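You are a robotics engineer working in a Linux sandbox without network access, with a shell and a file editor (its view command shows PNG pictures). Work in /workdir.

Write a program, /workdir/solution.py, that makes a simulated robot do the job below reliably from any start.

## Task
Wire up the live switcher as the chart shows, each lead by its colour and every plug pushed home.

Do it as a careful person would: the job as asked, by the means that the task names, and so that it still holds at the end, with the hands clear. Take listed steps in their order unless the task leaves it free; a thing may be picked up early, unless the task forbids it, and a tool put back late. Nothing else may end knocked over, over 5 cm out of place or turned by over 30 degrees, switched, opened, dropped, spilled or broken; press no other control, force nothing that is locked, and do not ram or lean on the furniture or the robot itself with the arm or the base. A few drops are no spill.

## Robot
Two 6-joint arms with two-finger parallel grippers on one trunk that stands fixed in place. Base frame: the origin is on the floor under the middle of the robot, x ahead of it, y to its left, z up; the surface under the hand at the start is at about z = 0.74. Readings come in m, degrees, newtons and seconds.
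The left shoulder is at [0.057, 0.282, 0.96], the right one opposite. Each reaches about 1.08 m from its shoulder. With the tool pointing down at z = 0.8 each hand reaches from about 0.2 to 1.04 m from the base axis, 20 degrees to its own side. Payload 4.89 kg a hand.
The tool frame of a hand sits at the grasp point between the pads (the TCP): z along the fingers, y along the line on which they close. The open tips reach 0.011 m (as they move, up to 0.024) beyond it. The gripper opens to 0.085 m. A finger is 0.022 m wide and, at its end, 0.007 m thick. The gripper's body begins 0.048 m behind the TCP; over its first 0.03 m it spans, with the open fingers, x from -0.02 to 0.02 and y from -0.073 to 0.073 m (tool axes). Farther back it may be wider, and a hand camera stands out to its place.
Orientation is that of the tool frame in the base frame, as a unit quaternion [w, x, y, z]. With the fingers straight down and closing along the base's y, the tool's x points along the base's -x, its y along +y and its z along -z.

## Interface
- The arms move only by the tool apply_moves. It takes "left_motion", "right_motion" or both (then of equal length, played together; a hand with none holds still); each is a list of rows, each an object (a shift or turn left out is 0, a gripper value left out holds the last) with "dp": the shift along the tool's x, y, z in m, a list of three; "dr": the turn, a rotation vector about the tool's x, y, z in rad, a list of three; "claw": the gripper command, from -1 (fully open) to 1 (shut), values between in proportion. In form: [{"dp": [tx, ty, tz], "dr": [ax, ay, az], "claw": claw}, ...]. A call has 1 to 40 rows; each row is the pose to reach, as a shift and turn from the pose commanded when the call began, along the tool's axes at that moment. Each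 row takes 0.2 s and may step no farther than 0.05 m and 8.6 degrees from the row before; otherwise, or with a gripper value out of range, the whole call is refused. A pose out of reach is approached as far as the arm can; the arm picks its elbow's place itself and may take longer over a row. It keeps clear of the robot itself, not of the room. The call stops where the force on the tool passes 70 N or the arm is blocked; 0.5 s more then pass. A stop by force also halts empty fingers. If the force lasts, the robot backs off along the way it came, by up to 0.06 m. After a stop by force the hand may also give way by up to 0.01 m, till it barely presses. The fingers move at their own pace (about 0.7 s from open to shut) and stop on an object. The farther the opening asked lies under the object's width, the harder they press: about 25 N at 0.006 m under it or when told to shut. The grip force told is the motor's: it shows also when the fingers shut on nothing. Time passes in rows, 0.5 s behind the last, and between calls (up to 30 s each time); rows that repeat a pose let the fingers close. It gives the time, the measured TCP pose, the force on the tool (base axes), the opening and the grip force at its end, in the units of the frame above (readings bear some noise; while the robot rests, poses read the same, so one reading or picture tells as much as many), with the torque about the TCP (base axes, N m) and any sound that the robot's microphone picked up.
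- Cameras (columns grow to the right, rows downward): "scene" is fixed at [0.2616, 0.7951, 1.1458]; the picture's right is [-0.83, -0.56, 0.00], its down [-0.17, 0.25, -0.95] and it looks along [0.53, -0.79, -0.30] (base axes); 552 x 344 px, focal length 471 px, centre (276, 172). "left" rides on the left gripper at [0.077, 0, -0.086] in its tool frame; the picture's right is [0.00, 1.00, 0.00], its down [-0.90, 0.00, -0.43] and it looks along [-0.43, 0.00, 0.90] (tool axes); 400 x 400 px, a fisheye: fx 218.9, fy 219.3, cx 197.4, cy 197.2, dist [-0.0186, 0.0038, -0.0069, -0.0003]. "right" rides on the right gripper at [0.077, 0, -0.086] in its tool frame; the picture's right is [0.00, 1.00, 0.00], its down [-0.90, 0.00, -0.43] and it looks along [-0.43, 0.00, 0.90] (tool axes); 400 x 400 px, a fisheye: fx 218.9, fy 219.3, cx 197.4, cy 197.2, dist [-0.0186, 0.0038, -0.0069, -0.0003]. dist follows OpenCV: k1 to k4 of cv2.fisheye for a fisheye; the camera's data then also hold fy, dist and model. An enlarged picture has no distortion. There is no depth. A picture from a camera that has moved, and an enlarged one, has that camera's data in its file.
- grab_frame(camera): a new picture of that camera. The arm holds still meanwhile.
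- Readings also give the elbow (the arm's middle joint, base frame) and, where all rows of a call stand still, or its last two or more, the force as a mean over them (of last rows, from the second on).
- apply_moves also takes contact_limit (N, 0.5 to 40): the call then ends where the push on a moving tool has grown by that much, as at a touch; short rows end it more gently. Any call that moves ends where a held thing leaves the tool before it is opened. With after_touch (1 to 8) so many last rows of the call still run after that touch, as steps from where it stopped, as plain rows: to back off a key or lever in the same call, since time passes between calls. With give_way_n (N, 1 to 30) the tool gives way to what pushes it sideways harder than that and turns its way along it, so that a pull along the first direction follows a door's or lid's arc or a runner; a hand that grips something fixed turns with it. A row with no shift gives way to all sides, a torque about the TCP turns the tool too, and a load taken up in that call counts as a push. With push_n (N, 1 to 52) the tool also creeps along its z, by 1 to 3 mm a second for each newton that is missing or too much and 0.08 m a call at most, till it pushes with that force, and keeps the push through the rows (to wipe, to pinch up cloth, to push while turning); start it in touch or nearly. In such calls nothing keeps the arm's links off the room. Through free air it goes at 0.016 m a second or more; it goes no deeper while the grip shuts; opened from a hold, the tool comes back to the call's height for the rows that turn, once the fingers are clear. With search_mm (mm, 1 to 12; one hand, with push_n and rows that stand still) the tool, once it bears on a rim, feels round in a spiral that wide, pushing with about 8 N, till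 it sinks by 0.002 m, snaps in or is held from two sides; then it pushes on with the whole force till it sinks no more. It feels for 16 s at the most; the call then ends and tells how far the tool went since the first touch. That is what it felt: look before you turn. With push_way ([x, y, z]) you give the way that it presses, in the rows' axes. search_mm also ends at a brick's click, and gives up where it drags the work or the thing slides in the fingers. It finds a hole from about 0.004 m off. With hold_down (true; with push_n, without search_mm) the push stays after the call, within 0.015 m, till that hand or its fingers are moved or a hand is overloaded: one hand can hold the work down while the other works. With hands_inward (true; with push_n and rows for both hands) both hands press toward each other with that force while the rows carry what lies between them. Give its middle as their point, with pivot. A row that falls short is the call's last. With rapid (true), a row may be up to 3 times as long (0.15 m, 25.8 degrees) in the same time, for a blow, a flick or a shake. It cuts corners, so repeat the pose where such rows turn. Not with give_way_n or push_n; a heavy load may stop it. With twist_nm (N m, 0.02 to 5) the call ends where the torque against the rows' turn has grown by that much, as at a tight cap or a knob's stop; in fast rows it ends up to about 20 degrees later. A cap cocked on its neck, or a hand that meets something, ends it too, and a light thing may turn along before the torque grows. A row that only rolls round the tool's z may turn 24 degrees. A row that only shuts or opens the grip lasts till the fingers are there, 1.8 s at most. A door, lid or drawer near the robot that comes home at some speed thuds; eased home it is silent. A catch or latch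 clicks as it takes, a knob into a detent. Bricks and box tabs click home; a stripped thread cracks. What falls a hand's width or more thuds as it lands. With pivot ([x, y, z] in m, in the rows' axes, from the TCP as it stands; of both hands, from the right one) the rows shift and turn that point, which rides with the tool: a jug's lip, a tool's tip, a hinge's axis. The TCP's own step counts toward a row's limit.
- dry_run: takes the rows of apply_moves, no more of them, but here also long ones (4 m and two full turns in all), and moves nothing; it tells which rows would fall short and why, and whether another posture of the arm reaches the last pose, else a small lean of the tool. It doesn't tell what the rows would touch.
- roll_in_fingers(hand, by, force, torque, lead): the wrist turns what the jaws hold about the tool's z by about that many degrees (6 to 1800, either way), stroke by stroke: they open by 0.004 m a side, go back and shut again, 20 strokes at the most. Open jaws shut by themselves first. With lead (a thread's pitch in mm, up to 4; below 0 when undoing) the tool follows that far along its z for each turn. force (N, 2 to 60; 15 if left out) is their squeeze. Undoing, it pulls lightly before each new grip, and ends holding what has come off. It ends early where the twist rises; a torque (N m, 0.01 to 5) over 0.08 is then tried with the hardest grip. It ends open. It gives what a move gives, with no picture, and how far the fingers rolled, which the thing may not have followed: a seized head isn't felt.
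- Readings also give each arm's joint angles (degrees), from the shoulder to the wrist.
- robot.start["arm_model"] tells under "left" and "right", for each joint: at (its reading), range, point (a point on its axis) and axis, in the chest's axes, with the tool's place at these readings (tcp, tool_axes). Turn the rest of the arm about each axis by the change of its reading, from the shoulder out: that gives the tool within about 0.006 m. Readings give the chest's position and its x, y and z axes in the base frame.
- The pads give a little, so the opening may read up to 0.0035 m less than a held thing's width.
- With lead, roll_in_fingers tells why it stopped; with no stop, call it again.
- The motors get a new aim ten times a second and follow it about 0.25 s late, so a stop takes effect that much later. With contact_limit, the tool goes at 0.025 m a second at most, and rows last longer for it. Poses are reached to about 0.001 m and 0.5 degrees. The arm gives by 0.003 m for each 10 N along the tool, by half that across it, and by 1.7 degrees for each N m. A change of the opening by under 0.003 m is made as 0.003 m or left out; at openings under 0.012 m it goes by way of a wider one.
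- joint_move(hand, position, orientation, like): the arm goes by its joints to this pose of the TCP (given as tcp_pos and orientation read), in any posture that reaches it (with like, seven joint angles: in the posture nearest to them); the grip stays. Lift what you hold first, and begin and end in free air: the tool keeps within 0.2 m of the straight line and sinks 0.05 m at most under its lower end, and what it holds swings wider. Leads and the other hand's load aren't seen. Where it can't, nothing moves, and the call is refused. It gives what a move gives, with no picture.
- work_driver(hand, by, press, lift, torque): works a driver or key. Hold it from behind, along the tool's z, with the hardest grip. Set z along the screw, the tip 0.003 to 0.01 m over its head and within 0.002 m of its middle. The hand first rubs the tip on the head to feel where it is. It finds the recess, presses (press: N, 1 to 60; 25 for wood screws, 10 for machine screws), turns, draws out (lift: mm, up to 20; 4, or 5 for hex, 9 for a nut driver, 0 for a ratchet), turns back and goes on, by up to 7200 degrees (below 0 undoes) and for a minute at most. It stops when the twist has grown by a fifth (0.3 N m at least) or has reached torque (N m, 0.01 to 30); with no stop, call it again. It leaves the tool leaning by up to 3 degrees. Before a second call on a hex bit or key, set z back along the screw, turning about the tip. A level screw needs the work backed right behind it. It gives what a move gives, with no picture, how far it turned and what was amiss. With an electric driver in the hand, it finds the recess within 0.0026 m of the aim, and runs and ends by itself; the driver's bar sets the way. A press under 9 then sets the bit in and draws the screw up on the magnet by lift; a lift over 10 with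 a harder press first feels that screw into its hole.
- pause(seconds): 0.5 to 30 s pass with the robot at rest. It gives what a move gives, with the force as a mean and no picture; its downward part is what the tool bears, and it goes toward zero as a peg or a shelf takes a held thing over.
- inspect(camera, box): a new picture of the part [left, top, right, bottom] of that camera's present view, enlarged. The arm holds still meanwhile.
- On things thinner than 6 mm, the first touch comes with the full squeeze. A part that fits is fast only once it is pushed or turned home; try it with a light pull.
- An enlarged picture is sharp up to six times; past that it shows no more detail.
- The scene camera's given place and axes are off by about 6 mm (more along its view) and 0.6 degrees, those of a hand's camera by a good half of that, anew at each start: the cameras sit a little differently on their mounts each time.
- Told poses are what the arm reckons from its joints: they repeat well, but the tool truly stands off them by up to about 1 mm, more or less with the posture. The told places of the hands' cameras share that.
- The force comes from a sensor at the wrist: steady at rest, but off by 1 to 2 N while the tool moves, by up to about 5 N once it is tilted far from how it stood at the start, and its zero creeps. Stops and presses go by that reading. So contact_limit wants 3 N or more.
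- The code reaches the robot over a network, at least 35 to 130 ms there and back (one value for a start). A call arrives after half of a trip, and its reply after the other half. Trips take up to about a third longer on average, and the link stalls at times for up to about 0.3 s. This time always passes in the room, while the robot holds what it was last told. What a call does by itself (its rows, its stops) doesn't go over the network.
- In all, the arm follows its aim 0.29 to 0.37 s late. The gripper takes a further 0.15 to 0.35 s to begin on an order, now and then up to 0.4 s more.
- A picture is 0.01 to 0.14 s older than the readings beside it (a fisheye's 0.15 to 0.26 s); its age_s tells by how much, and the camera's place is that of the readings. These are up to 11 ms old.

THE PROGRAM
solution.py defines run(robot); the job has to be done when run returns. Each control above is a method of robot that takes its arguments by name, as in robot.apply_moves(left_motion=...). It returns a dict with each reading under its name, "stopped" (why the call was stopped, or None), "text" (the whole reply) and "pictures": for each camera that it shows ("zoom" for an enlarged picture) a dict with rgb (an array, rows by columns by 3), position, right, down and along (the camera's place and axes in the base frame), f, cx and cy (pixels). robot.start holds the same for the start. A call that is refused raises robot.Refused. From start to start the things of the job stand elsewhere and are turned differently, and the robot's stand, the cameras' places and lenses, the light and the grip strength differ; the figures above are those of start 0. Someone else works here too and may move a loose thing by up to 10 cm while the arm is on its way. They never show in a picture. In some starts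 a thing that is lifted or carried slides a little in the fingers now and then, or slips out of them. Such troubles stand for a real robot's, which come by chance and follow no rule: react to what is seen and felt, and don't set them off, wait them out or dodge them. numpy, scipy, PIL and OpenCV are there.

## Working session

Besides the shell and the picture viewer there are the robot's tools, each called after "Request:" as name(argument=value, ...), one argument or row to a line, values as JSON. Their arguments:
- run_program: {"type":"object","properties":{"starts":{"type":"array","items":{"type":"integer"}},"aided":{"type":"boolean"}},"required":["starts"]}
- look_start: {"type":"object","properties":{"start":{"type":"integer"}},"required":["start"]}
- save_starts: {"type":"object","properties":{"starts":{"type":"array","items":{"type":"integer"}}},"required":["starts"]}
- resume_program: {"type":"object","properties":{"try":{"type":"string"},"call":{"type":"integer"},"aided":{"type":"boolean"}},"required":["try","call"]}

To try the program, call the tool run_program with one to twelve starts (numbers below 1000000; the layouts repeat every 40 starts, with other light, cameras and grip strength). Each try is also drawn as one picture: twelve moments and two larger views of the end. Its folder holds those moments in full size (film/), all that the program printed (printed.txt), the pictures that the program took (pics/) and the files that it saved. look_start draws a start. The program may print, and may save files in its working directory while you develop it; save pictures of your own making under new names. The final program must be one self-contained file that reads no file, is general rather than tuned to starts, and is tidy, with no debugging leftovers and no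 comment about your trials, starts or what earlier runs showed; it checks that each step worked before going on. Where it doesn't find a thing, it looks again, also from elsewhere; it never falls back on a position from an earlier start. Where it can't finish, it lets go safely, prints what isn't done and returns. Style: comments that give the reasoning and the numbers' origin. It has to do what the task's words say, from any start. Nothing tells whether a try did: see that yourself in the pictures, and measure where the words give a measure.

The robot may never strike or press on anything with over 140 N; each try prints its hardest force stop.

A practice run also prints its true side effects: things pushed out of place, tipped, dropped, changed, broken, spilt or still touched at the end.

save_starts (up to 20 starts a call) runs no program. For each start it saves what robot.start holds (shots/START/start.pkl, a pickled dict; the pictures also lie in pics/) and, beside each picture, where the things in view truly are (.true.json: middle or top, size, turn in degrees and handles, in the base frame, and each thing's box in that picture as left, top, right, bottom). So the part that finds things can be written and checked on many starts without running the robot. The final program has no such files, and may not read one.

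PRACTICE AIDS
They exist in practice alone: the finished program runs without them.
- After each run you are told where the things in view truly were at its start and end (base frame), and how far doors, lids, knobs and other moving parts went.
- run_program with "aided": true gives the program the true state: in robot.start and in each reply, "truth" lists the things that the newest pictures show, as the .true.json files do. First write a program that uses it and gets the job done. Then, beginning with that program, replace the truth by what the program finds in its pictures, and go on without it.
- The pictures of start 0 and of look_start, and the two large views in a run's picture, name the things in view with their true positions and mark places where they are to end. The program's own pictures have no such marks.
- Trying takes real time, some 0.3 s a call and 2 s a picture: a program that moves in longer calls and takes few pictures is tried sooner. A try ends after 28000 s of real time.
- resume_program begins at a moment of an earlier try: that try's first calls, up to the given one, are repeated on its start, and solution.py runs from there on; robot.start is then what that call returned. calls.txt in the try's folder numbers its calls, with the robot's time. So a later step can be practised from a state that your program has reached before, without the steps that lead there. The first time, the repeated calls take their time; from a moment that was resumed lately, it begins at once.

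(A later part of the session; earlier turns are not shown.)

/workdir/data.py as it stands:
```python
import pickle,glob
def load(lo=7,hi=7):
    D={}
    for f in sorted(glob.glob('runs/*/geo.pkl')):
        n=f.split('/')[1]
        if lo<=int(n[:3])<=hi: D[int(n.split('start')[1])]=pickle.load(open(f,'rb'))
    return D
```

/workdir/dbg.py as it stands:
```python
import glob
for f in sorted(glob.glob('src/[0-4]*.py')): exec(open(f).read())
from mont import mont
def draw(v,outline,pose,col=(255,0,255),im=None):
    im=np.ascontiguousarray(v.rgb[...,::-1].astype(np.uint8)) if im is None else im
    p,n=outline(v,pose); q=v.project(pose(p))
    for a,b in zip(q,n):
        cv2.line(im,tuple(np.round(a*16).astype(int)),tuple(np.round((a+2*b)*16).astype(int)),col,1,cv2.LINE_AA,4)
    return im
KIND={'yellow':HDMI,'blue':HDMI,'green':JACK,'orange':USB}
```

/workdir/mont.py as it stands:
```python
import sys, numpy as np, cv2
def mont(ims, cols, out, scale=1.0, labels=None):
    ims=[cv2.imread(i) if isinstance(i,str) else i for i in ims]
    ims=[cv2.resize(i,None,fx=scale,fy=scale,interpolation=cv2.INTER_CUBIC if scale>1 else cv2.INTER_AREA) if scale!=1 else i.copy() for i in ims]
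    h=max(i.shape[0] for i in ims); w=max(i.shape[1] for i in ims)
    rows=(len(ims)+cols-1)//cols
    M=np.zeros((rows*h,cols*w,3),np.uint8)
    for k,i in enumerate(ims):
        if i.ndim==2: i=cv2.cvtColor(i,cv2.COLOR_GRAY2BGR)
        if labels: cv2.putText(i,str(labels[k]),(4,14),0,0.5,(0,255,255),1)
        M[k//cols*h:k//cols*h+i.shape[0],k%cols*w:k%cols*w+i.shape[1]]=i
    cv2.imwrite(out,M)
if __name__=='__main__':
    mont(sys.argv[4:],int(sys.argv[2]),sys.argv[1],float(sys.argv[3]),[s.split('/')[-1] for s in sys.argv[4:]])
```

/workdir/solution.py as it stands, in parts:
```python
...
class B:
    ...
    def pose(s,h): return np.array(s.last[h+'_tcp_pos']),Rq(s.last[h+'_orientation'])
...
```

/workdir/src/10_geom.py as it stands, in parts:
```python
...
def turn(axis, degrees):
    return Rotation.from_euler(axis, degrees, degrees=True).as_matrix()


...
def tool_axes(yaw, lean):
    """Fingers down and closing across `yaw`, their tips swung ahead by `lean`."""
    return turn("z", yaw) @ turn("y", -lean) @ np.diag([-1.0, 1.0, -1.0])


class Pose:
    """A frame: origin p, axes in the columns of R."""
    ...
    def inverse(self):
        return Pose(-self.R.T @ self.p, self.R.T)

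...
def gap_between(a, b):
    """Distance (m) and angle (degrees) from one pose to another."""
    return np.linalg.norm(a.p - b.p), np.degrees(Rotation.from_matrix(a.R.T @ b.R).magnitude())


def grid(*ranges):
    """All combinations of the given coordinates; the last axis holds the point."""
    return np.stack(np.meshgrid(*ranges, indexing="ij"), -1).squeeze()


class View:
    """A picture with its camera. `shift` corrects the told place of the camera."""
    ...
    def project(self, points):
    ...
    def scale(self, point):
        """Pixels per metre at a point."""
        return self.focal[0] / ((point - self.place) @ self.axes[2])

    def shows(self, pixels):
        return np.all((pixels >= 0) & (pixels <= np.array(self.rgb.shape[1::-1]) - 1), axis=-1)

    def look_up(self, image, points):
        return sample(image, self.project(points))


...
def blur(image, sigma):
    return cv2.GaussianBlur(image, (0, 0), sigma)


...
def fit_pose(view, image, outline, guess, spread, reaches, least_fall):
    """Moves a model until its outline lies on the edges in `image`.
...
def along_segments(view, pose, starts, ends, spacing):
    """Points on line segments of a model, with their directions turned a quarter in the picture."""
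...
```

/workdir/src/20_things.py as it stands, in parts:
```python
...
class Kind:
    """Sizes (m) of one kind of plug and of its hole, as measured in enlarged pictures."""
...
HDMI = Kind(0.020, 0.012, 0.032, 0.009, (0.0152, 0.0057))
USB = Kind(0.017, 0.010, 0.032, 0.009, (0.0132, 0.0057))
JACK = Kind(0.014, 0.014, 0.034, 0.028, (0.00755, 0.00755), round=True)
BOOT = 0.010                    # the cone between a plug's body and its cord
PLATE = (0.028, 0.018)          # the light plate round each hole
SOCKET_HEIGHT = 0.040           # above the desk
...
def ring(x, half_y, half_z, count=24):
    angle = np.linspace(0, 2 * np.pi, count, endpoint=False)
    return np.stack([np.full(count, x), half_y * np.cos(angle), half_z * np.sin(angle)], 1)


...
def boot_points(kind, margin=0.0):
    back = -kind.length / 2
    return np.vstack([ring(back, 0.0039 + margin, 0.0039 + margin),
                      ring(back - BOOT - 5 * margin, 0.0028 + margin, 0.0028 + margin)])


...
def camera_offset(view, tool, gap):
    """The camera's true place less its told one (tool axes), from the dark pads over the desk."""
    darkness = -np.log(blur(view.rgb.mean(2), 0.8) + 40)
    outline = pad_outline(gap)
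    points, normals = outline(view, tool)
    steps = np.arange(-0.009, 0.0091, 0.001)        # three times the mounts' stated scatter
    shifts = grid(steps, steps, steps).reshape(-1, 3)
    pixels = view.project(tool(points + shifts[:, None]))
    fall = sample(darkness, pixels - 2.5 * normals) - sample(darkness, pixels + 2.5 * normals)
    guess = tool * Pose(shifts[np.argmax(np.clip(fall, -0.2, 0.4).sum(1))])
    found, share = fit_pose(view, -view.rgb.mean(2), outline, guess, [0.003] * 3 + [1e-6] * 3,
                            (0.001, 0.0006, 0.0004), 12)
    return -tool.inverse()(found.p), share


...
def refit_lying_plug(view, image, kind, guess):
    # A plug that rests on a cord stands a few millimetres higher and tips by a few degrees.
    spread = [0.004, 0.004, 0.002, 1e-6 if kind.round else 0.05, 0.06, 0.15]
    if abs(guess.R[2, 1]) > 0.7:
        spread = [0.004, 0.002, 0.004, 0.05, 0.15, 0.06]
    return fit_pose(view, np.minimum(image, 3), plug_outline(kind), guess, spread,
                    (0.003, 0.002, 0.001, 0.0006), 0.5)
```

View /workdir/v/a.png

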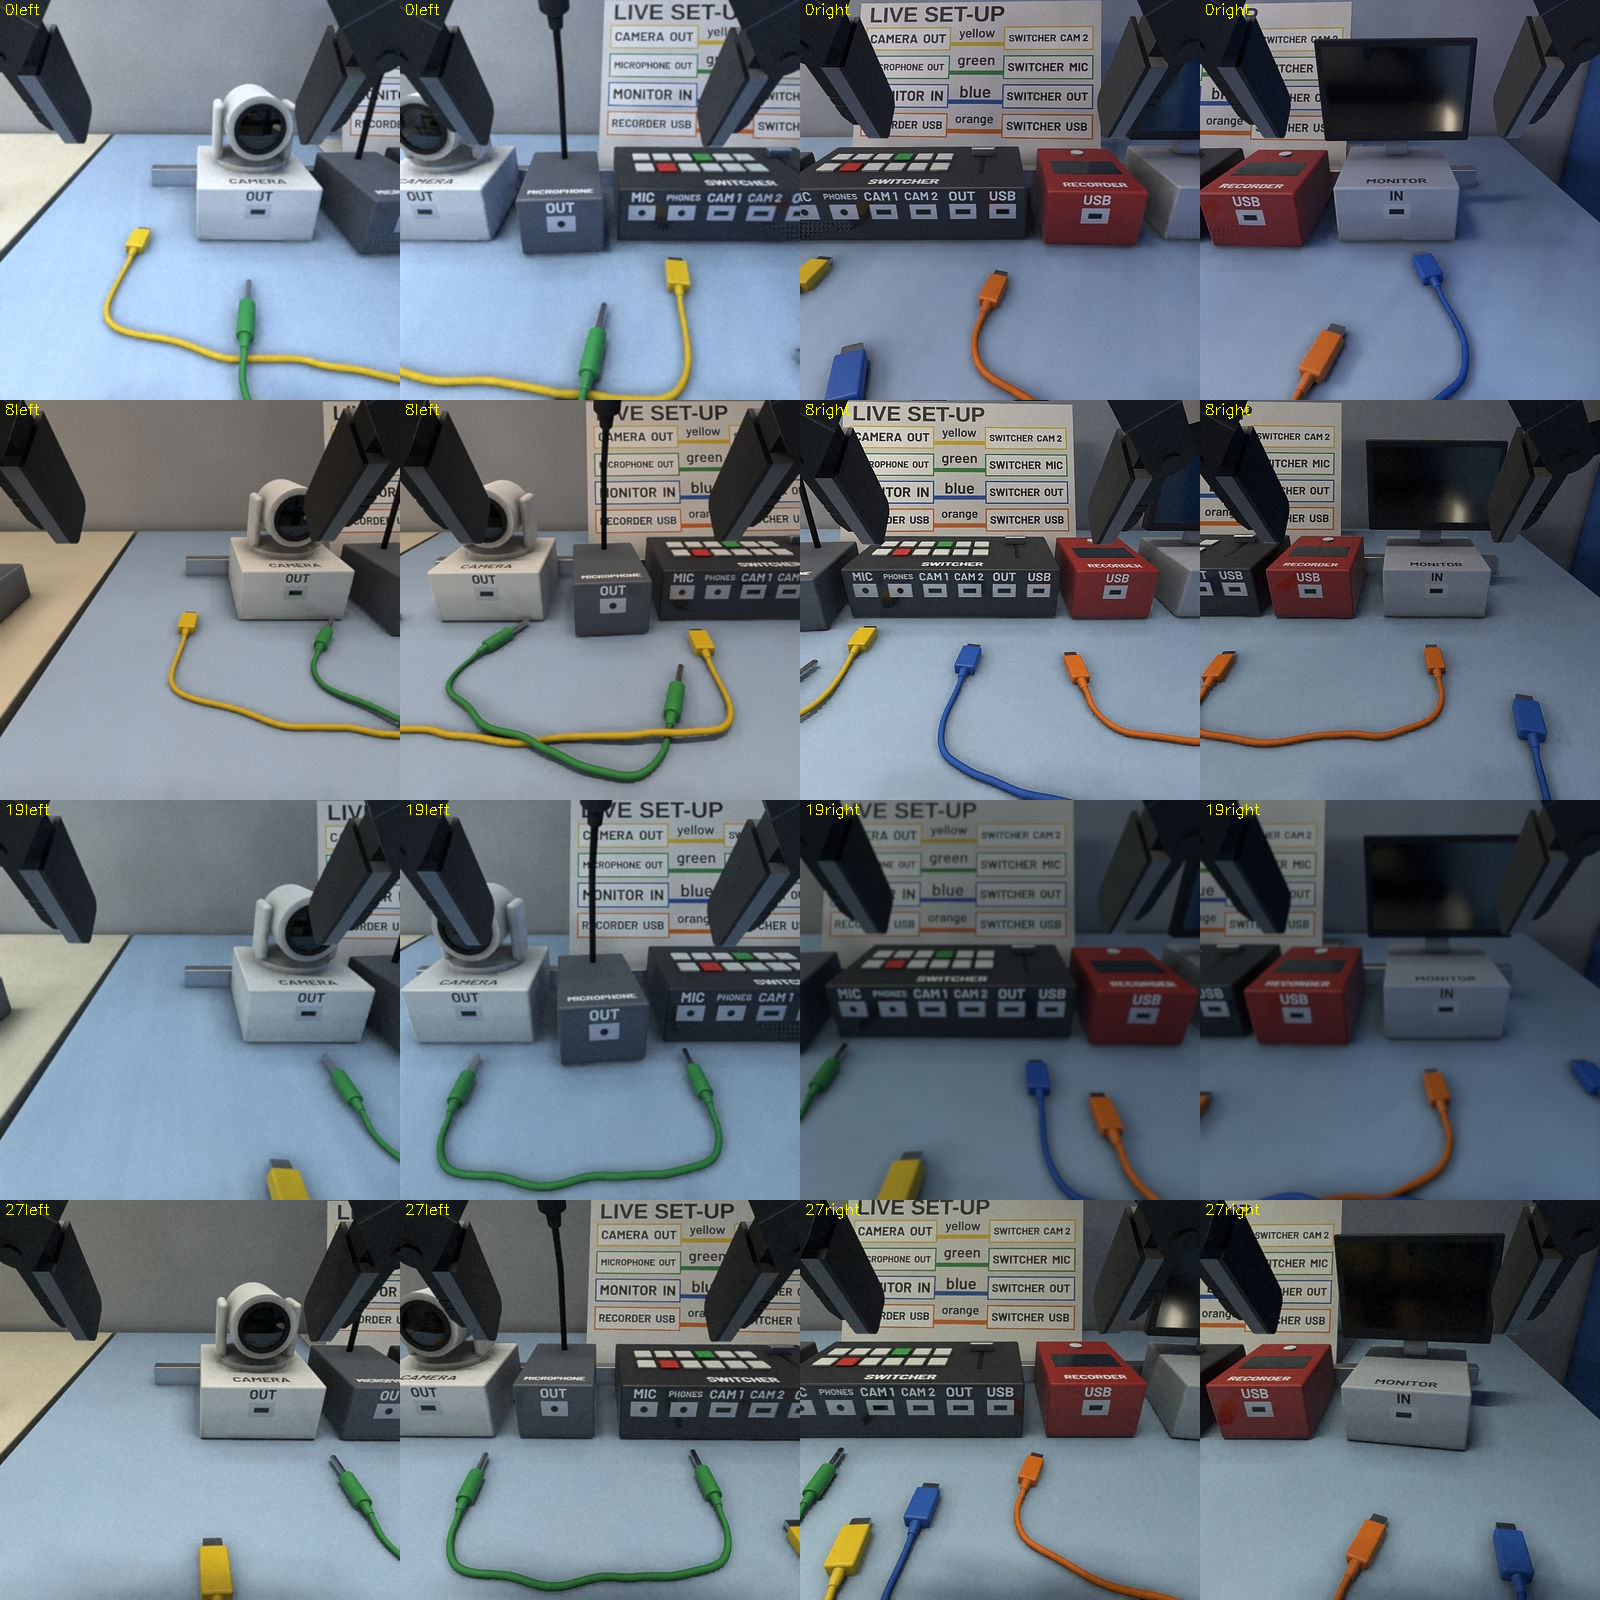

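View /workdir/v/b.png

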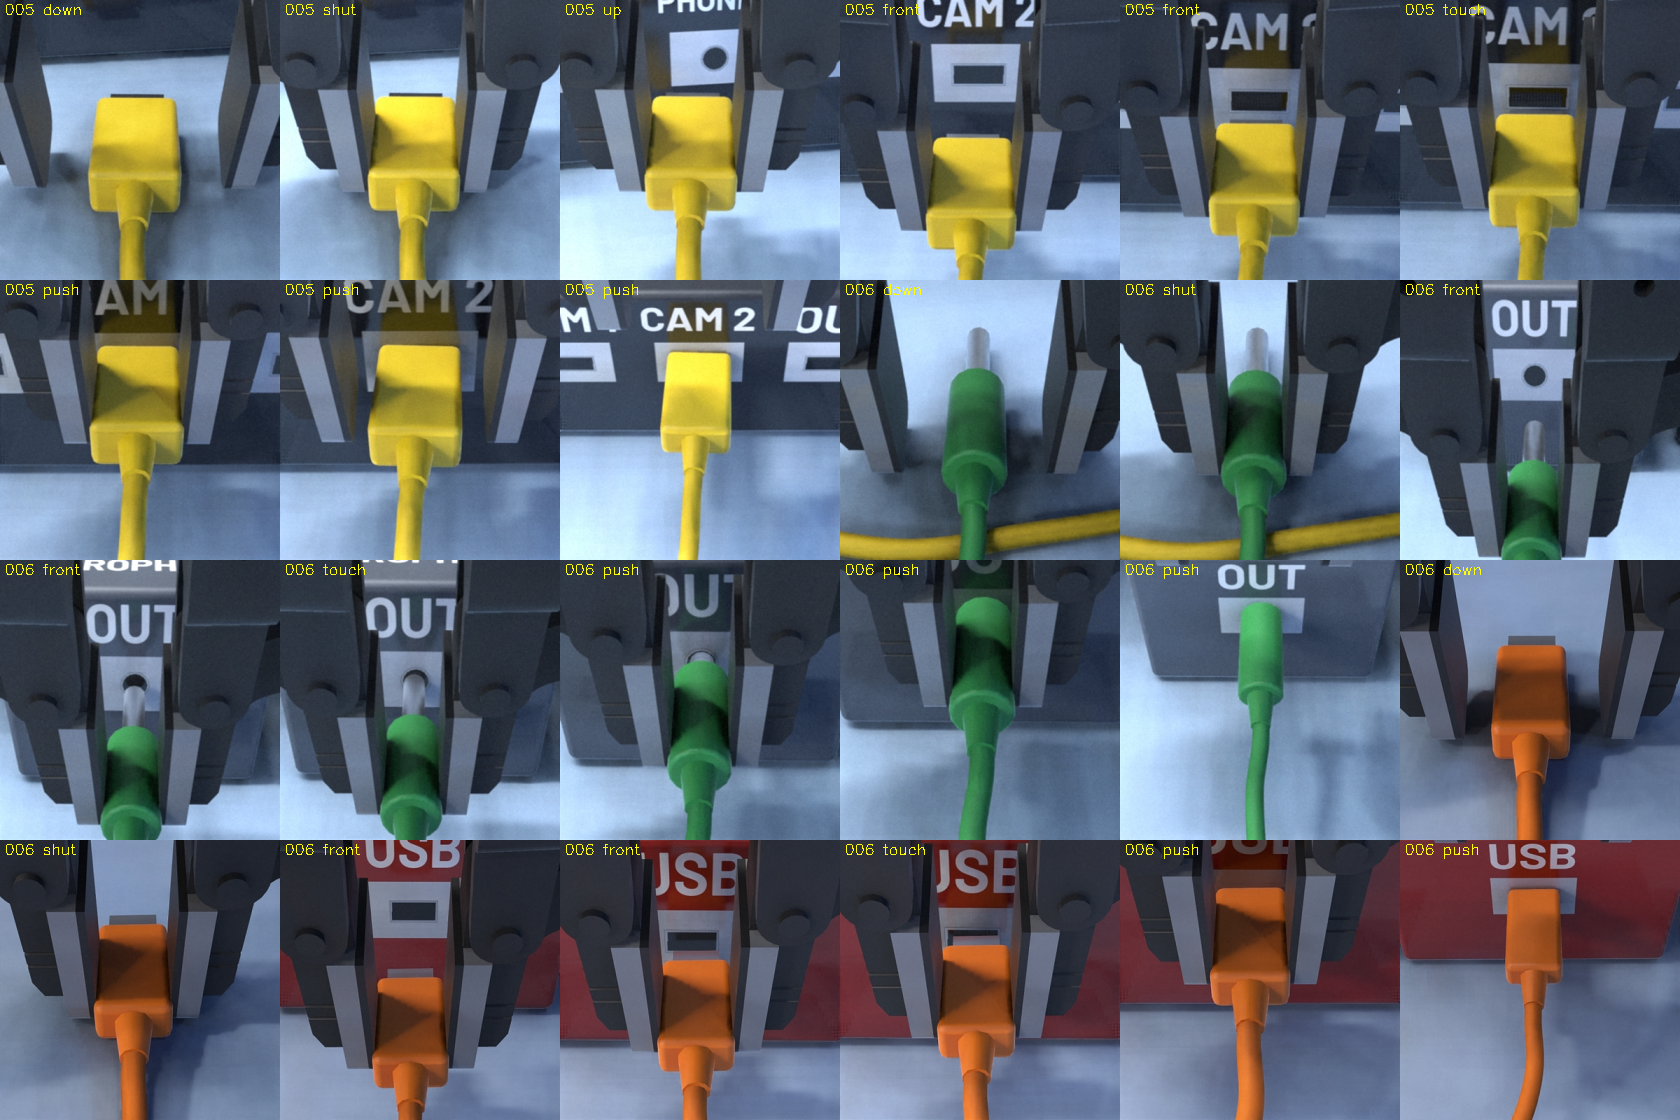

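```bash
cd /workdir && python3 - <<'E'
import re
s=open('src/20_things.py').read()
s=s.replace("USB = Kind(0.017, 0.010, 0.032, 0.009,","USB = Kind(0.0168, 0.010, 0.032, 0.009,").replace("JACK = Kind(0.014, 0.014, 0.034, 0.028,","JACK = Kind(0.014, 0.014, 0.033, 0.029,")
s=s.replace("0.0039 + margin","0.004 + margin").replace("0.0028 + margin","0.003 + margin")
s=s.replace("np.minimum(image, 3)","np.minimum(image, 1.8)").replace("(0.003, 0.002, 0.001, 0.0006), 0.5)","(0.003, 0.002, 0.001, 0.0006), 0.4)")
s=s.replace("np.arange(-0.009, 0.0091, 0.001)        # three times the mounts' stated scatter","np.arange(-0.013, 0.0131, 0.001)        # well over three times the mounts' stated scatter")
open('src/20_things.py','w').write(s)
E
cat > src/30_sockets.py <<'E'


# ---------------------------------------------------------------- finding sockets
# A socket's frame sits in the mouth of its hole, x pointing in.

def hole_rim(kind, grown=0.0):
    """Corners of a hole's rim, in order round it."""
    half_y, half_z = np.array(kind.hole) / 2 + grown
    if kind.round:
        return ring(0.0, half_y, half_z, 16)
    return np.array([[0, half_y, half_z], [0, -half_y, half_z], [0, -half_y, -half_z], [0, half_y, -half_z]])


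def hole_outline(kind):
    rim = hole_rim(kind)
    return lambda view, pose: along_segments(view, pose, np.roll(rim, -1, 0), rim, 0.0007)


def hole_contrast(view, kind, places, yaw=0.0):
    """How much lighter (log) the plate is than the hole, if a socket were at each place."""
    light = np.log(blur(view.rgb.mean(2), max(0.6, 0.0005 * view.scale(places.reshape(-1, 3).mean(0)))) + 8)

    def levels(points):
        return view.look_up(light, places[..., None, :] + points @ turn("z", yaw).T)

    hole = levels(np.vstack([hole_rim(kind, -0.0018), [0, 0, 0]]))
    frame = hole_rim(kind, 0.0026)
    plate = levels(frame if kind.round else np.vstack([frame, (frame + np.roll(frame, 1, 0)) / 2]))
    return plate.min(-1) - hole.max(-1)


def socket_spots(view, desk):
    """Dark holes in light plates at socket height: (contrast, place, kind), the clearest first."""
    places = grid(view.place[0] + np.arange(0.14, 0.5, 0.0015),
                  view.place[1] + np.arange(-0.2, 0.2, 0.001), [desk + SOCKET_HEIGHT])
    kinds = (HDMI, JACK)                # at this distance a USB hole looks like an HDMI one
    contrasts = np.array([hole_contrast(view, kind, places) for kind in kinds])
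    best = contrasts.max(0) * view.shows(view.project(places))
    peaks = (best == ndimage.maximum_filter(best, 19)) & (best > 0.15)
    spots = zip(best[peaks], places[peaks], [kinds[k] for k in contrasts.argmax(0)[peaks]])
    return sorted(spots, key=lambda spot: -spot[0])


def face_yaw(view, place):
    """The turn of a device's face: that at which its level edges line up best."""
    light = np.log(blur(view.rgb.mean(2), 0.8) + 20)
    face = grid([0.0], np.arange(-0.034, 0.0341, 0.001), np.arange(-SOCKET_HEIGHT - 0.004, 0.034, 0.0004))
    yaws = np.arange(-30, 30.1, 0.5)
    sharpness = [np.sum(np.diff(view.look_up(light, Pose(place, turn("z", yaw))(face)).mean(0)) ** 2)
                 for yaw in yaws]
    return yaws[np.argmax(ndimage.gaussian_filter1d(sharpness, 1.5))]


def fit_socket(view, kind, guess, within):
    """The pose of the socket near a guess, and the share of its rim that is seen there."""
    steps = np.arange(-within, within + 1e-4, 0.0007)
    places = guess(grid(1.5 * steps, steps, [0.0]))
    contrast = hole_contrast(view, kind, places, guess.yaw)
    if contrast.max() < 0.1:
        return guess, 0.0
    guess = Pose(places.reshape(-1, 3)[contrast.argmax()], guess.R)
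    return fit_pose(view, -np.log(view.rgb.mean(2) + 30), hole_outline(kind), guess,
                    [0.005, 0.005, 1e-6, 1e-6, 1e-6, 1e-6], (0.0015, 0.001, 0.0006), 0.06)
E
cat > t6.py <<'E'
from dbg import *
from data import *
import pickle,time
D=load(); OFF=pickle.load(open('off.pkl','rb'))
def tsock(T):
    o={}
    for t in T:
        n=t['name']
        if n in('switcher','recorder','monitor','remote camera','desk microphone'):
            P=Pose([*t['centre'][:2],.78],turn('z',t['yaw']+90))
            if n=='switcher':
                for i,l in enumerate('MIC PHONES CAM1 CAM2 OUT USB'.split()): o[l]=P*Pose([-.0695,.105-.042*i,0])
            else: o[n]=P*Pose([-.0695,0,0])
    return o
if __name__=='__main__':
  good=[];bad=[];E=[]
  for s in D:
    S=tsock(D[s]['truth']); seen=set()
    for h,c,(p,R) in D[s]['sockets']:
        v=View(c,R@OFF[s,h]); t0=time.time(); sp=socket_spots(v,.74); t1=time.time()-t0
        for sc,pl,k in sp:
            n=min(S,key=lambda n:np.linalg.norm(S[n].p-pl)); e=pl-S[n].p
            if np.linalg.norm(e)<.012:
                good.append(sc); seen.add(n); y=face_yaw(v,pl); E.append([*e[:2]*1000,y-S[n].yaw])
                if k.round!=(n in('MIC','PHONES','desk microphone')): print('kind',s,n,sc)
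                if abs(E[-1][2])>2: print('yaw',s,n,E[-1], v.project(pl))
            else: bad.append(sc); print('false',s,h,round(sc,2),pl.round(3),k.round,n,(e*1000).round())
    if len(seen)<10: print(s,'missed',set(S)-seen)
  print(np.sort(good).round(2)[:30],np.sort(bad).round(2),np.mean(E,0),np.std(E,0),t1)
E
python3 t6.py
```

```text
false 0 left 0.17 [0.928 0.317 0.78 ] False remote camera [78.  2.  0.]
false 0 right 0.18 [ 0.894 -0.031  0.78 ] False CAM2 [44. 10.  0.]
false 0 right 0.55 [ 0.884 -0.372  0.78 ] False monitor [34. -2.  0.]
false 0 right 0.51 [ 0.924 -0.402  0.78 ] False monitor [ 75. -32.   0.]
false 0 right 0.33 [ 0.926 -0.368  0.78 ] False monitor [76.  2.  0.]
false 0 right 0.32 [ 0.923 -0.342  0.78 ] False monitor [73. 28.  0.]
false 1 left 0.27 [1.04  0.466 0.78 ] True remote camera [190.  55.   0.]
false 1 left 0.18 [0.931 0.436 0.78 ] False remote camera [80. 25.  0.]
false 1 left 0.16 [0.932 0.389 0.78 ] True remote camera [ 82. -22.   0.]
false 1 right 0.2 [ 0.89  -0.292  0.78 ] False monitor [ 40. -22.   0.]
false 1 right 0.27 [ 0.886 -0.258  0.78 ] False monitor [36. 12.  0.]
false 11 left 0.18 [0.991 0.197 0.78 ] False remote camera [ 90. -18.   0.]
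false 11 right 0.25 [ 0.727 -0.157  0.78 ] True CAM2 [-173.  -16.    0.]
false 11 right 0.26 [ 0.939 -0.484  0.78 ] False monitor [ 40. -14.   0.]
yaw 13 desk microphone [np.float64(1.3430478717113559), np.float64(3.1108198095542994), np.float64(2.5)] [ 21.90324887 190.42461526]
false 13 left 0.2 [0.931 0.321 0.78 ] False remote camera [81.  6.  0.]
false 13 right 0.4 [ 0.87  -0.371  0.78 ] False monitor [37. -1.  0.]
false 13 right 0.39 [ 0.908 -0.402  0.78 ] False monitor [ 74. -32.   0.]
false 13 right 0.24 [ 0.911 -0.342  0.78 ] False monitor [77. 28.  0.]
false 13 right 0.23 [ 0.723 -0.42   0.78 ] False monitor [-110.  -50.    0.]
false 13 right 0.19 [ 0.908 -0.361  0.78 ] False monitor [74.  9.  0.]
false 16 left 0.2 [0.933 0.327 0.78 ] False remote camera [84.  5.  0.]
false 16 right 0.47 [ 0.926 -0.402  0.78 ] False monitor [ 77. -32.   0.]
false 16 right 0.45 [ 0.886 -0.372  0.78 ] False monitor [36. -2.  0.]
false 16 right 0.37 [ 0.733 -0.41   0.78 ] True monitor [-117.  -40.    0.]
false 16 right 0.28 [ 0.926 -0.342  0.78 ] False monitor [77. 28.  0.]
false 16 right 0.25 [ 0.923 -0.361  0.78 ] False monitor [74.  9.  0.]
false 16 right 0.16 [ 0.731 -0.399  0.78 ] True monitor [-118.  -29.    0.]
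false 19 right 0.22 [ 0.734 -0.155  0.78 ] True USB [-115.   20.    0.]
false 19 right 0.21 [ 0.733 -0.145  0.78 ] True OUT [-117.  -12.    0.]
false 19 right 0.24 [ 0.886 -0.43   0.78 ] False monitor [ 37. -10.   0.]
false 21 left 0.35 [0.926 0.257 0.78 ] False remote camera [75. -8.  0.]
false 21 left 0.22 [0.93  0.291 0.78 ] False remote camera [79. 26.  0.]
false 21 right 0.15 [ 0.895 -0.089  0.78 ] False CAM2 [46.  2.  0.]
false 21 right 0.43 [ 0.868 -0.431  0.78 ] False monitor [36. -9.  0.]
false 21 right 0.39 [ 0.903 -0.465  0.78 ] False monitor [ 70. -43.   0.]
false 21 right 0.31 [ 0.904 -0.405  0.78 ] False monitor [72. 17.  0.]
false 21 right 0.31 [ 0.903 -0.424  0.78 ] False monitor [70. -2.  0.]
false 25 left 0.28 [0.921 0.388 0.78 ] False remote camera [72. 16.  0.]
false 25 right 0.32 [ 0.884 -0.317  0.78 ] False monitor [34.  3.  0.]
false 25 right 0.26 [ 0.924 -0.343  0.78 ] False monitor [ 75. -23.   0.]
false 25 right 0.16 [ 0.924 -0.283  0.78 ] False monitor [75. 37.  0.]
false 27 left 0.28 [0.927 0.317 0.78 ] False remote camera [77.  2.  0.]
false 27 right 0.54 [ 0.912 -0.413  0.78 ] False monitor [ 73. -35.   0.]
false 27 right 0.46 [ 0.877 -0.38   0.78 ] False monitor [38. -2.  0.]
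false 27 right 0.23 [ 0.918 -0.38   0.78 ] False monitor [79. -2.  0.]
false 27 right 0.17 [ 0.919 -0.353  0.78 ] False monitor [80. 25.  0.]
false 3 left 0.33 [0.922 0.261 0.78 ] False remote camera [72. -4.  0.]
false 3 left 0.15 [0.922 0.248 0.78 ] False remote camera [ 72. -17.   0.]
false 3 left 0.23 [0.926 0.294 0.78 ] False remote camera [75. 29.  0.]
false 3 left 0.2 [0.921 0.308 0.78 ] False remote camera [71. 43.  0.]
false 3 left 0.16 [0.92  0.265 0.78 ] False remote camera [69. -0.  0.]
false 3 right 0.35 [ 0.726 -0.205  0.78 ] True USB [-124.  -30.    0.]
false 3 right 0.31 [ 0.714 -0.115  0.78 ] True OUT [-136.   18.    0.]
false 3 right 0.29 [ 0.928 -0.463  0.78 ] False monitor [ 78. -43.   0.]
false 3 right 0.28 [ 0.888 -0.429  0.78 ] False monitor [37. -9.  0.]
false 3 right 0.27 [ 0.928 -0.403  0.78 ] False monitor [78. 17.  0.]
false 3 right 0.23 [ 0.927 -0.422  0.78 ] False monitor [76. -2.  0.]
false 6 left 0.17 [0.926 0.439 0.78 ] False remote camera [76. 24.  0.]
false 6 left 0.22 [0.759 0.081 0.78 ] True CAM1 [-91. -20.   0.]
false 6 left 0.16 [0.897 0.041 0.78 ] False CAM2 [ 47. -18.   0.]
false 6 right 0.3 [ 0.888 -0.291  0.78 ] False monitor [ 38. -21.   0.]
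false 6 right 0.15 [ 0.93  -0.274  0.78 ] False monitor [80. -4.  0.]
false 6 right 0.33 [ 0.887 -0.258  0.78 ] False monitor [37. 12.  0.]
false 6 right 0.3 [ 0.749 -0.36   0.78 ] True monitor [-101.  -90.    0.]
false 6 right 0.23 [ 0.746 -0.35   0.78 ] True monitor [-104.  -80.    0.]
false 6 right 0.22 [ 0.929 -0.28   0.78 ] False monitor [ 79. -10.   0.]
false 8 right 0.24 [ 0.954 -0.086  0.78 ] False CAM2 [54.  5.  0.]
false 8 right 0.45 [ 0.944 -0.425  0.78 ] False monitor [45. -5.  0.]
false 8 right 0.45 [ 0.988 -0.458  0.78 ] False monitor [ 88. -38.   0.]
false 8 right 0.34 [ 0.989 -0.398  0.78 ] False monitor [90. 22.  0.]
false 8 right 0.31 [ 0.986 -0.417  0.78 ] False monitor [87.  3.  0.]
[0.35 0.39 0.39 0.41 0.42 0.42 0.43 0.44 0.5  0.51 0.52 0.57 0.59 0.59
 0.6  0.61 0.62 0.63 0.63 0.63 0.63 0.63 0.63 0.64 0.64 0.64 0.65 0.65
 0.66 0.66] [0.15 0.15 0.15 0.16 0.16 0.16 0.16 0.16 0.17 0.17 0.17 0.18 0.18 0.18
 0.19 0.2  0.2  0.2  0.2  0.21 0.22 0.22 0.22 0.22 0.23 0.23 0.23 0.23
 0.23 0.24 0.24 0.24 0.25 0.25 0.26 0.26 0.27 0.27 0.27 0.28 0.28 0.28
 0.28 0.29 0.3  0.3  0.31 0.31 0.31 0.31 0.32 0.32 0.33 0.33 0.33 0.34
 0.35 0.35 0.37 0.39 0.39 0.4  0.43 0.45 0.45 0.45 0.46 0.47 0.51 0.54
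 0.55] [ 0.45388742 -0.58618999  0.01570681] [1.84273181 1.83557298 0.4602121 ] 0.2921891212463379
```

```bash
cd /workdir && cat > t5.py <<'E'
from dbg import *
from data import *
D=load()
ims=[];L=[]
for s in D:
    for h,c,_ in D[s]['chart']:
        ims.append(c['rgb'][::-1,::-1,::-1].copy()); L.append(f'{s}{h}')
mont(ims,4,'v/a.png',1.0,L)
E
python3 t5.py
```

```text
(no output)
```

View /workdir/v/a.png

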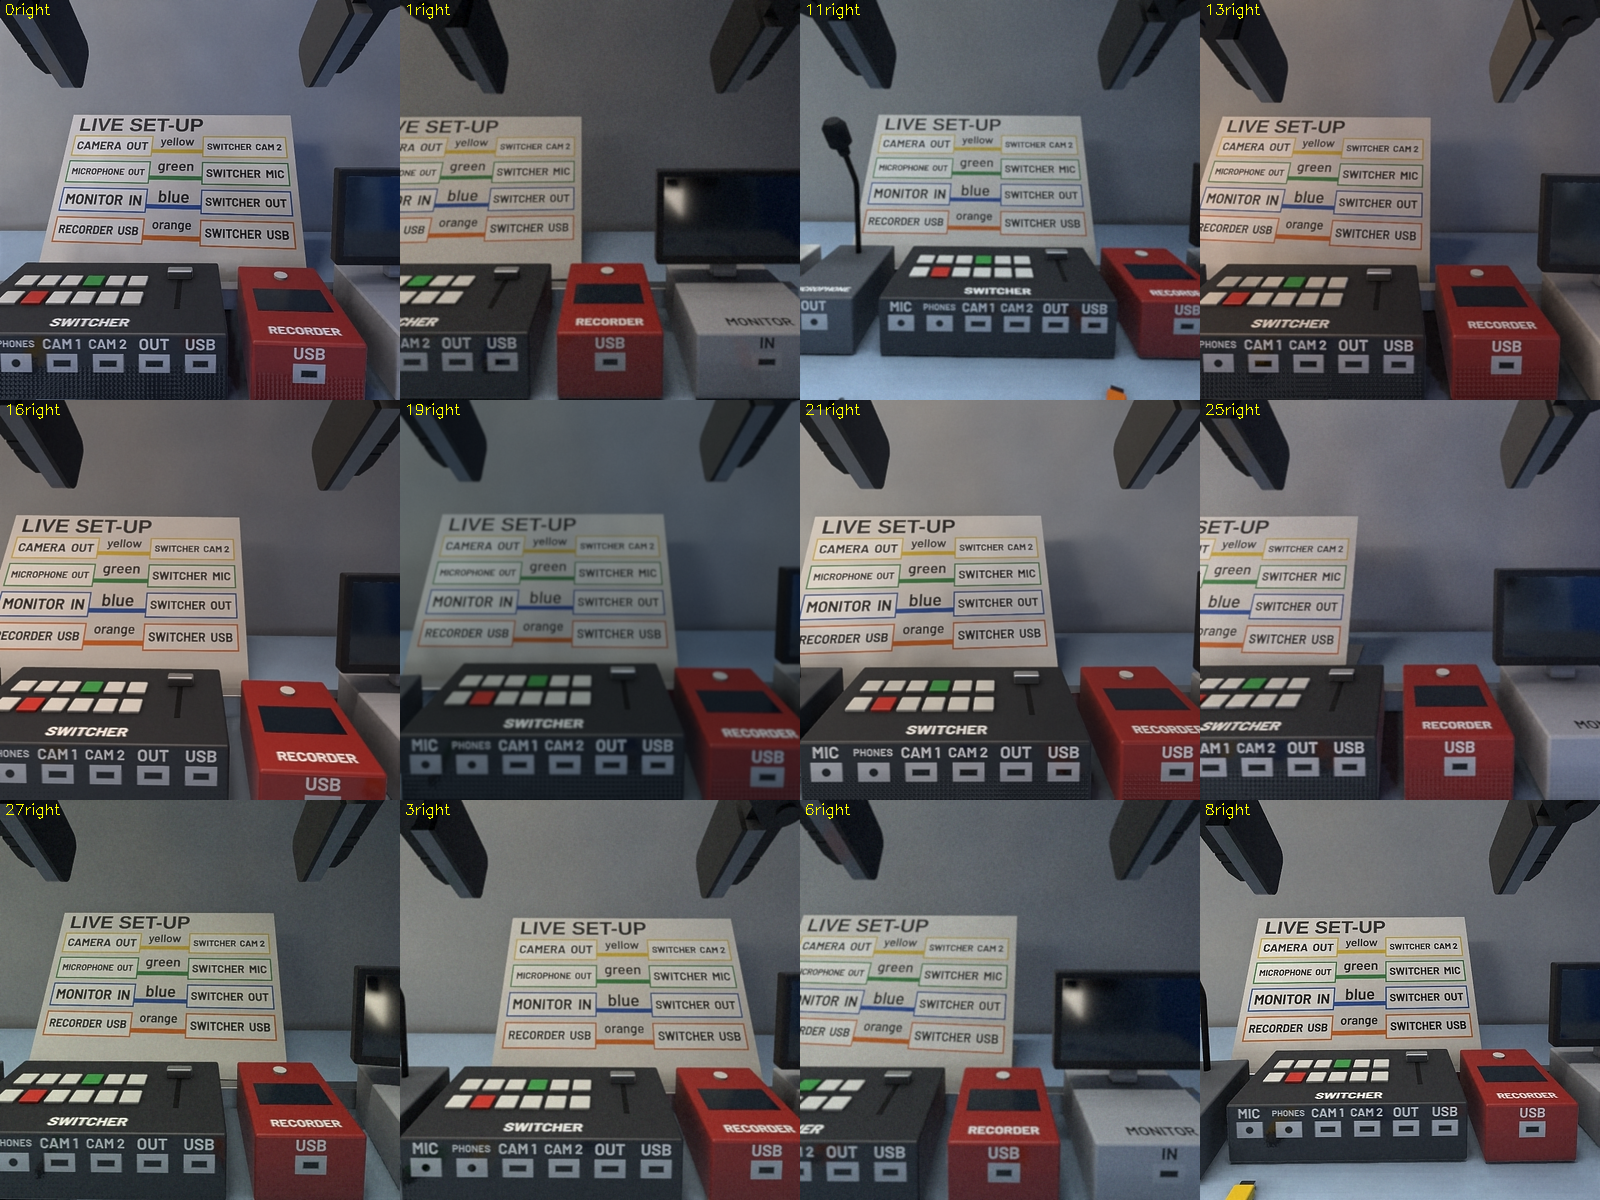

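```bash
cd /workdir && cat > src/50_hand.py <<'E'


# ---------------------------------------------------------------- a hand with its camera

class Trouble(Exception):
    """A step did not work; the message says what was seen or felt."""


class Hand:
    def __init__(self, robot, side):
        self.robot, self.side = robot, side
        self.outward = 1 if side == "left" else -1
        self.heard_snap = False
        self.take(robot.start)
        # The start's picture and pose tell where any point falls in this camera at any later pose.
        self.lens, self.lens_pose = View(robot.start["pictures"][side]), self.pose
        self.camera_shift, self.desk_colour = np.zeros(3), None

    def take(self, reply):
        w, x, y, z = reply[self.side + "_orientation"]
        self.pose = Pose(reply[self.side + "_tcp_pos"], Rotation.from_quat([x, y, z, w]).as_matrix())
        self.gap = reply[self.side + "_finger_gap"]
        self.force = np.array(reply[self.side + "_wrist_force"])
        self.stopped = reply.get("stopped")
        self.heard_snap |= any("heard" in line and "snap" in line
                               for line in reply.get("text", "").splitlines())
        return reply

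    def play(self, rows, **options):
        self.take(self.robot.apply_moves(**{self.side + "_motion": rows}, **options))
        return not self.stopped

    def move(self, *targets, opening=None, pace=0.035, **options):
        """Straight lines through the poses, `pace` metres a row; False if it was stopped."""
        path = [self.pose]
        for target in targets:
            start = path[-1]
            distance, angle = gap_between(start, target)
            spin = Rotation.from_matrix(start.R.T @ target.R).as_rotvec()
            count = int(max(distance / pace, angle / 7)) + 1
            path += [Pose(start.p + share * (target.p - start.p),
                          start.R @ Rotation.from_rotvec(share * spin).as_matrix())
                     for share in np.arange(1, count + 1) / count]
        grip = {} if opening is None else {"claw": 1 - 2 * opening / FULL_OPENING}
        for first in range(1, len(path), 37):
            steps = [self.pose.inverse() * pose for pose in path[first:first + 37]]
            rows = [{"dp": step.p.tolist(), "dr": Rotation.from_matrix(step.R).as_rotvec().tolist(), **grip}
                    for step in steps]
            if not self.play(rows + rows[-1:] * 3, **options):      # the repeats let the arm settle
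                return False
        return True

    def go(self, *targets, **options):
        """A move through what should be free air."""
        if not self.move(*targets, **options):
            raise Trouble(f"the {self.side} hand was stopped: {self.stopped}")
        if gap_between(self.pose, targets[-1])[0] > 0.002:
            self.take(self.robot.pause(seconds=0.6))
            self.move(targets[-1], **options)
        distance, angle = gap_between(self.pose, targets[-1])
        if distance > 0.008 or angle > 4:
            raise Trouble(f"the {self.side} hand fell short of its aim by {distance:.3f} m, {angle:.0f} degrees")

    def grip(self, opening):
        self.play([{"claw": 1 - 2 * opening / FULL_OPENING}] * 3)

    def picture(self, call, name, **options):
        """A picture taken at rest: a fisheye's is 0.2 s older than the place told with it."""
        for _ in range(3):
            before = self.pose
            picture = self.take(call(camera=self.side, **options))["pictures"][name]
            if gap_between(before, self.pose)[0] < 0.0004:
                break
        return View(picture, self.pose.R @ self.camera_shift)

    def look_around(self):
        return self.picture(self.robot.grab_frame, self.side)

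    def look(self, point, radius):
        """An enlarged picture of what lies within `radius` of a point."""
        point = (self.lens_pose * self.pose.inverse())(point - self.pose.R @ self.camera_shift)
        half = np.clip(self.lens.focal[0] * radius / np.linalg.norm(point - self.lens.place), 22, 130)
        middle = np.clip(self.lens.project(point), half, np.array(self.lens.rgb.shape[1::-1]) - half)
        box = np.round(np.r_[middle - half, middle + half]).astype(int)
        return self.picture(self.robot.inspect, "zoom", box=box.tolist())
E
cat > build.py <<'E'
import sys,glob
# usage: build.py [devfile...]  -> solution.py
parts=[open(f).read() for f in sorted(glob.glob('src/*.py'))]+[open(f).read() for f in sys.argv[1:]]
open('solution.py','w').write(''.join(parts))
compile(open('solution.py').read(),'solution.py','exec')
E
sed -i 's/^BOOT = 0.010 /FULL_OPENING = 0.085\nBOOT = 0.010 /' src/20_things.py
mkdir -p dev; cat > dev/collect.py <<'E'

import pickle
def run(robot):
    out={}; T={}
    def keep(tag,h,v): 
        v.rgb=v.rgb.astype(np.uint8); out.setdefault(tag,[]).append((h.side,dict(v.__dict__),(h.pose.p,h.pose.R))); v.rgb=v.rgb.astype(np.float32); return v
    H={s:Hand(robot,s) for s in('left','right')}
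    for t in robot.start['truth']: T[t['name']]=t
    for h in H.values():
        h.go(Pose([0.64,0.25*h.outward,0.86],tool_axes(0,0)))
        v=keep('fingers',h,h.look(h.pose.p,0.055)); o,sh=camera_offset(v,h.pose,h.gap); h.camera_shift=o; print(h.side,o.round(4),round(sh,2))
        for y in (0.40,0.13):
            h.go(Pose([0.69,y*h.outward,0.92],tool_axes(0,38)))
            v=keep('sockets',h,h.look([0.86,y*h.outward,0.79],0.19))
            for sc,pl,k in socket_spots(v,.74):
                if sc>.3 and abs(pl[1]-v.place[1])<.145: keep('socket',h,h.look(pl,0.05)); out.setdefault('spot',[]).append((sc,pl,k.round))
        if h.side=='right':
            sw=T['switcher']['centre']
            h.go(Pose([sw[0]-.2,sw[1],1.03],tool_axes(0,60)))
            keep('chart',h,h.look([sw[0]+.2,sw[1],.88],.26))
            for dy in(.105,-.105):
                for z in(.92,.83): keep('chartbox',h,h.look([sw[0]+.2,sw[1]+dy,z],.11))
        h.go(Pose([0.55,0.4*h.outward,1.0],tool_axes(0,0)))
    out['truth']=list(T.values())
    pickle.dump(out,open('geo.pkl','wb'))
E
python3 build.py dev/collect.py
```

```text
(no output)
```

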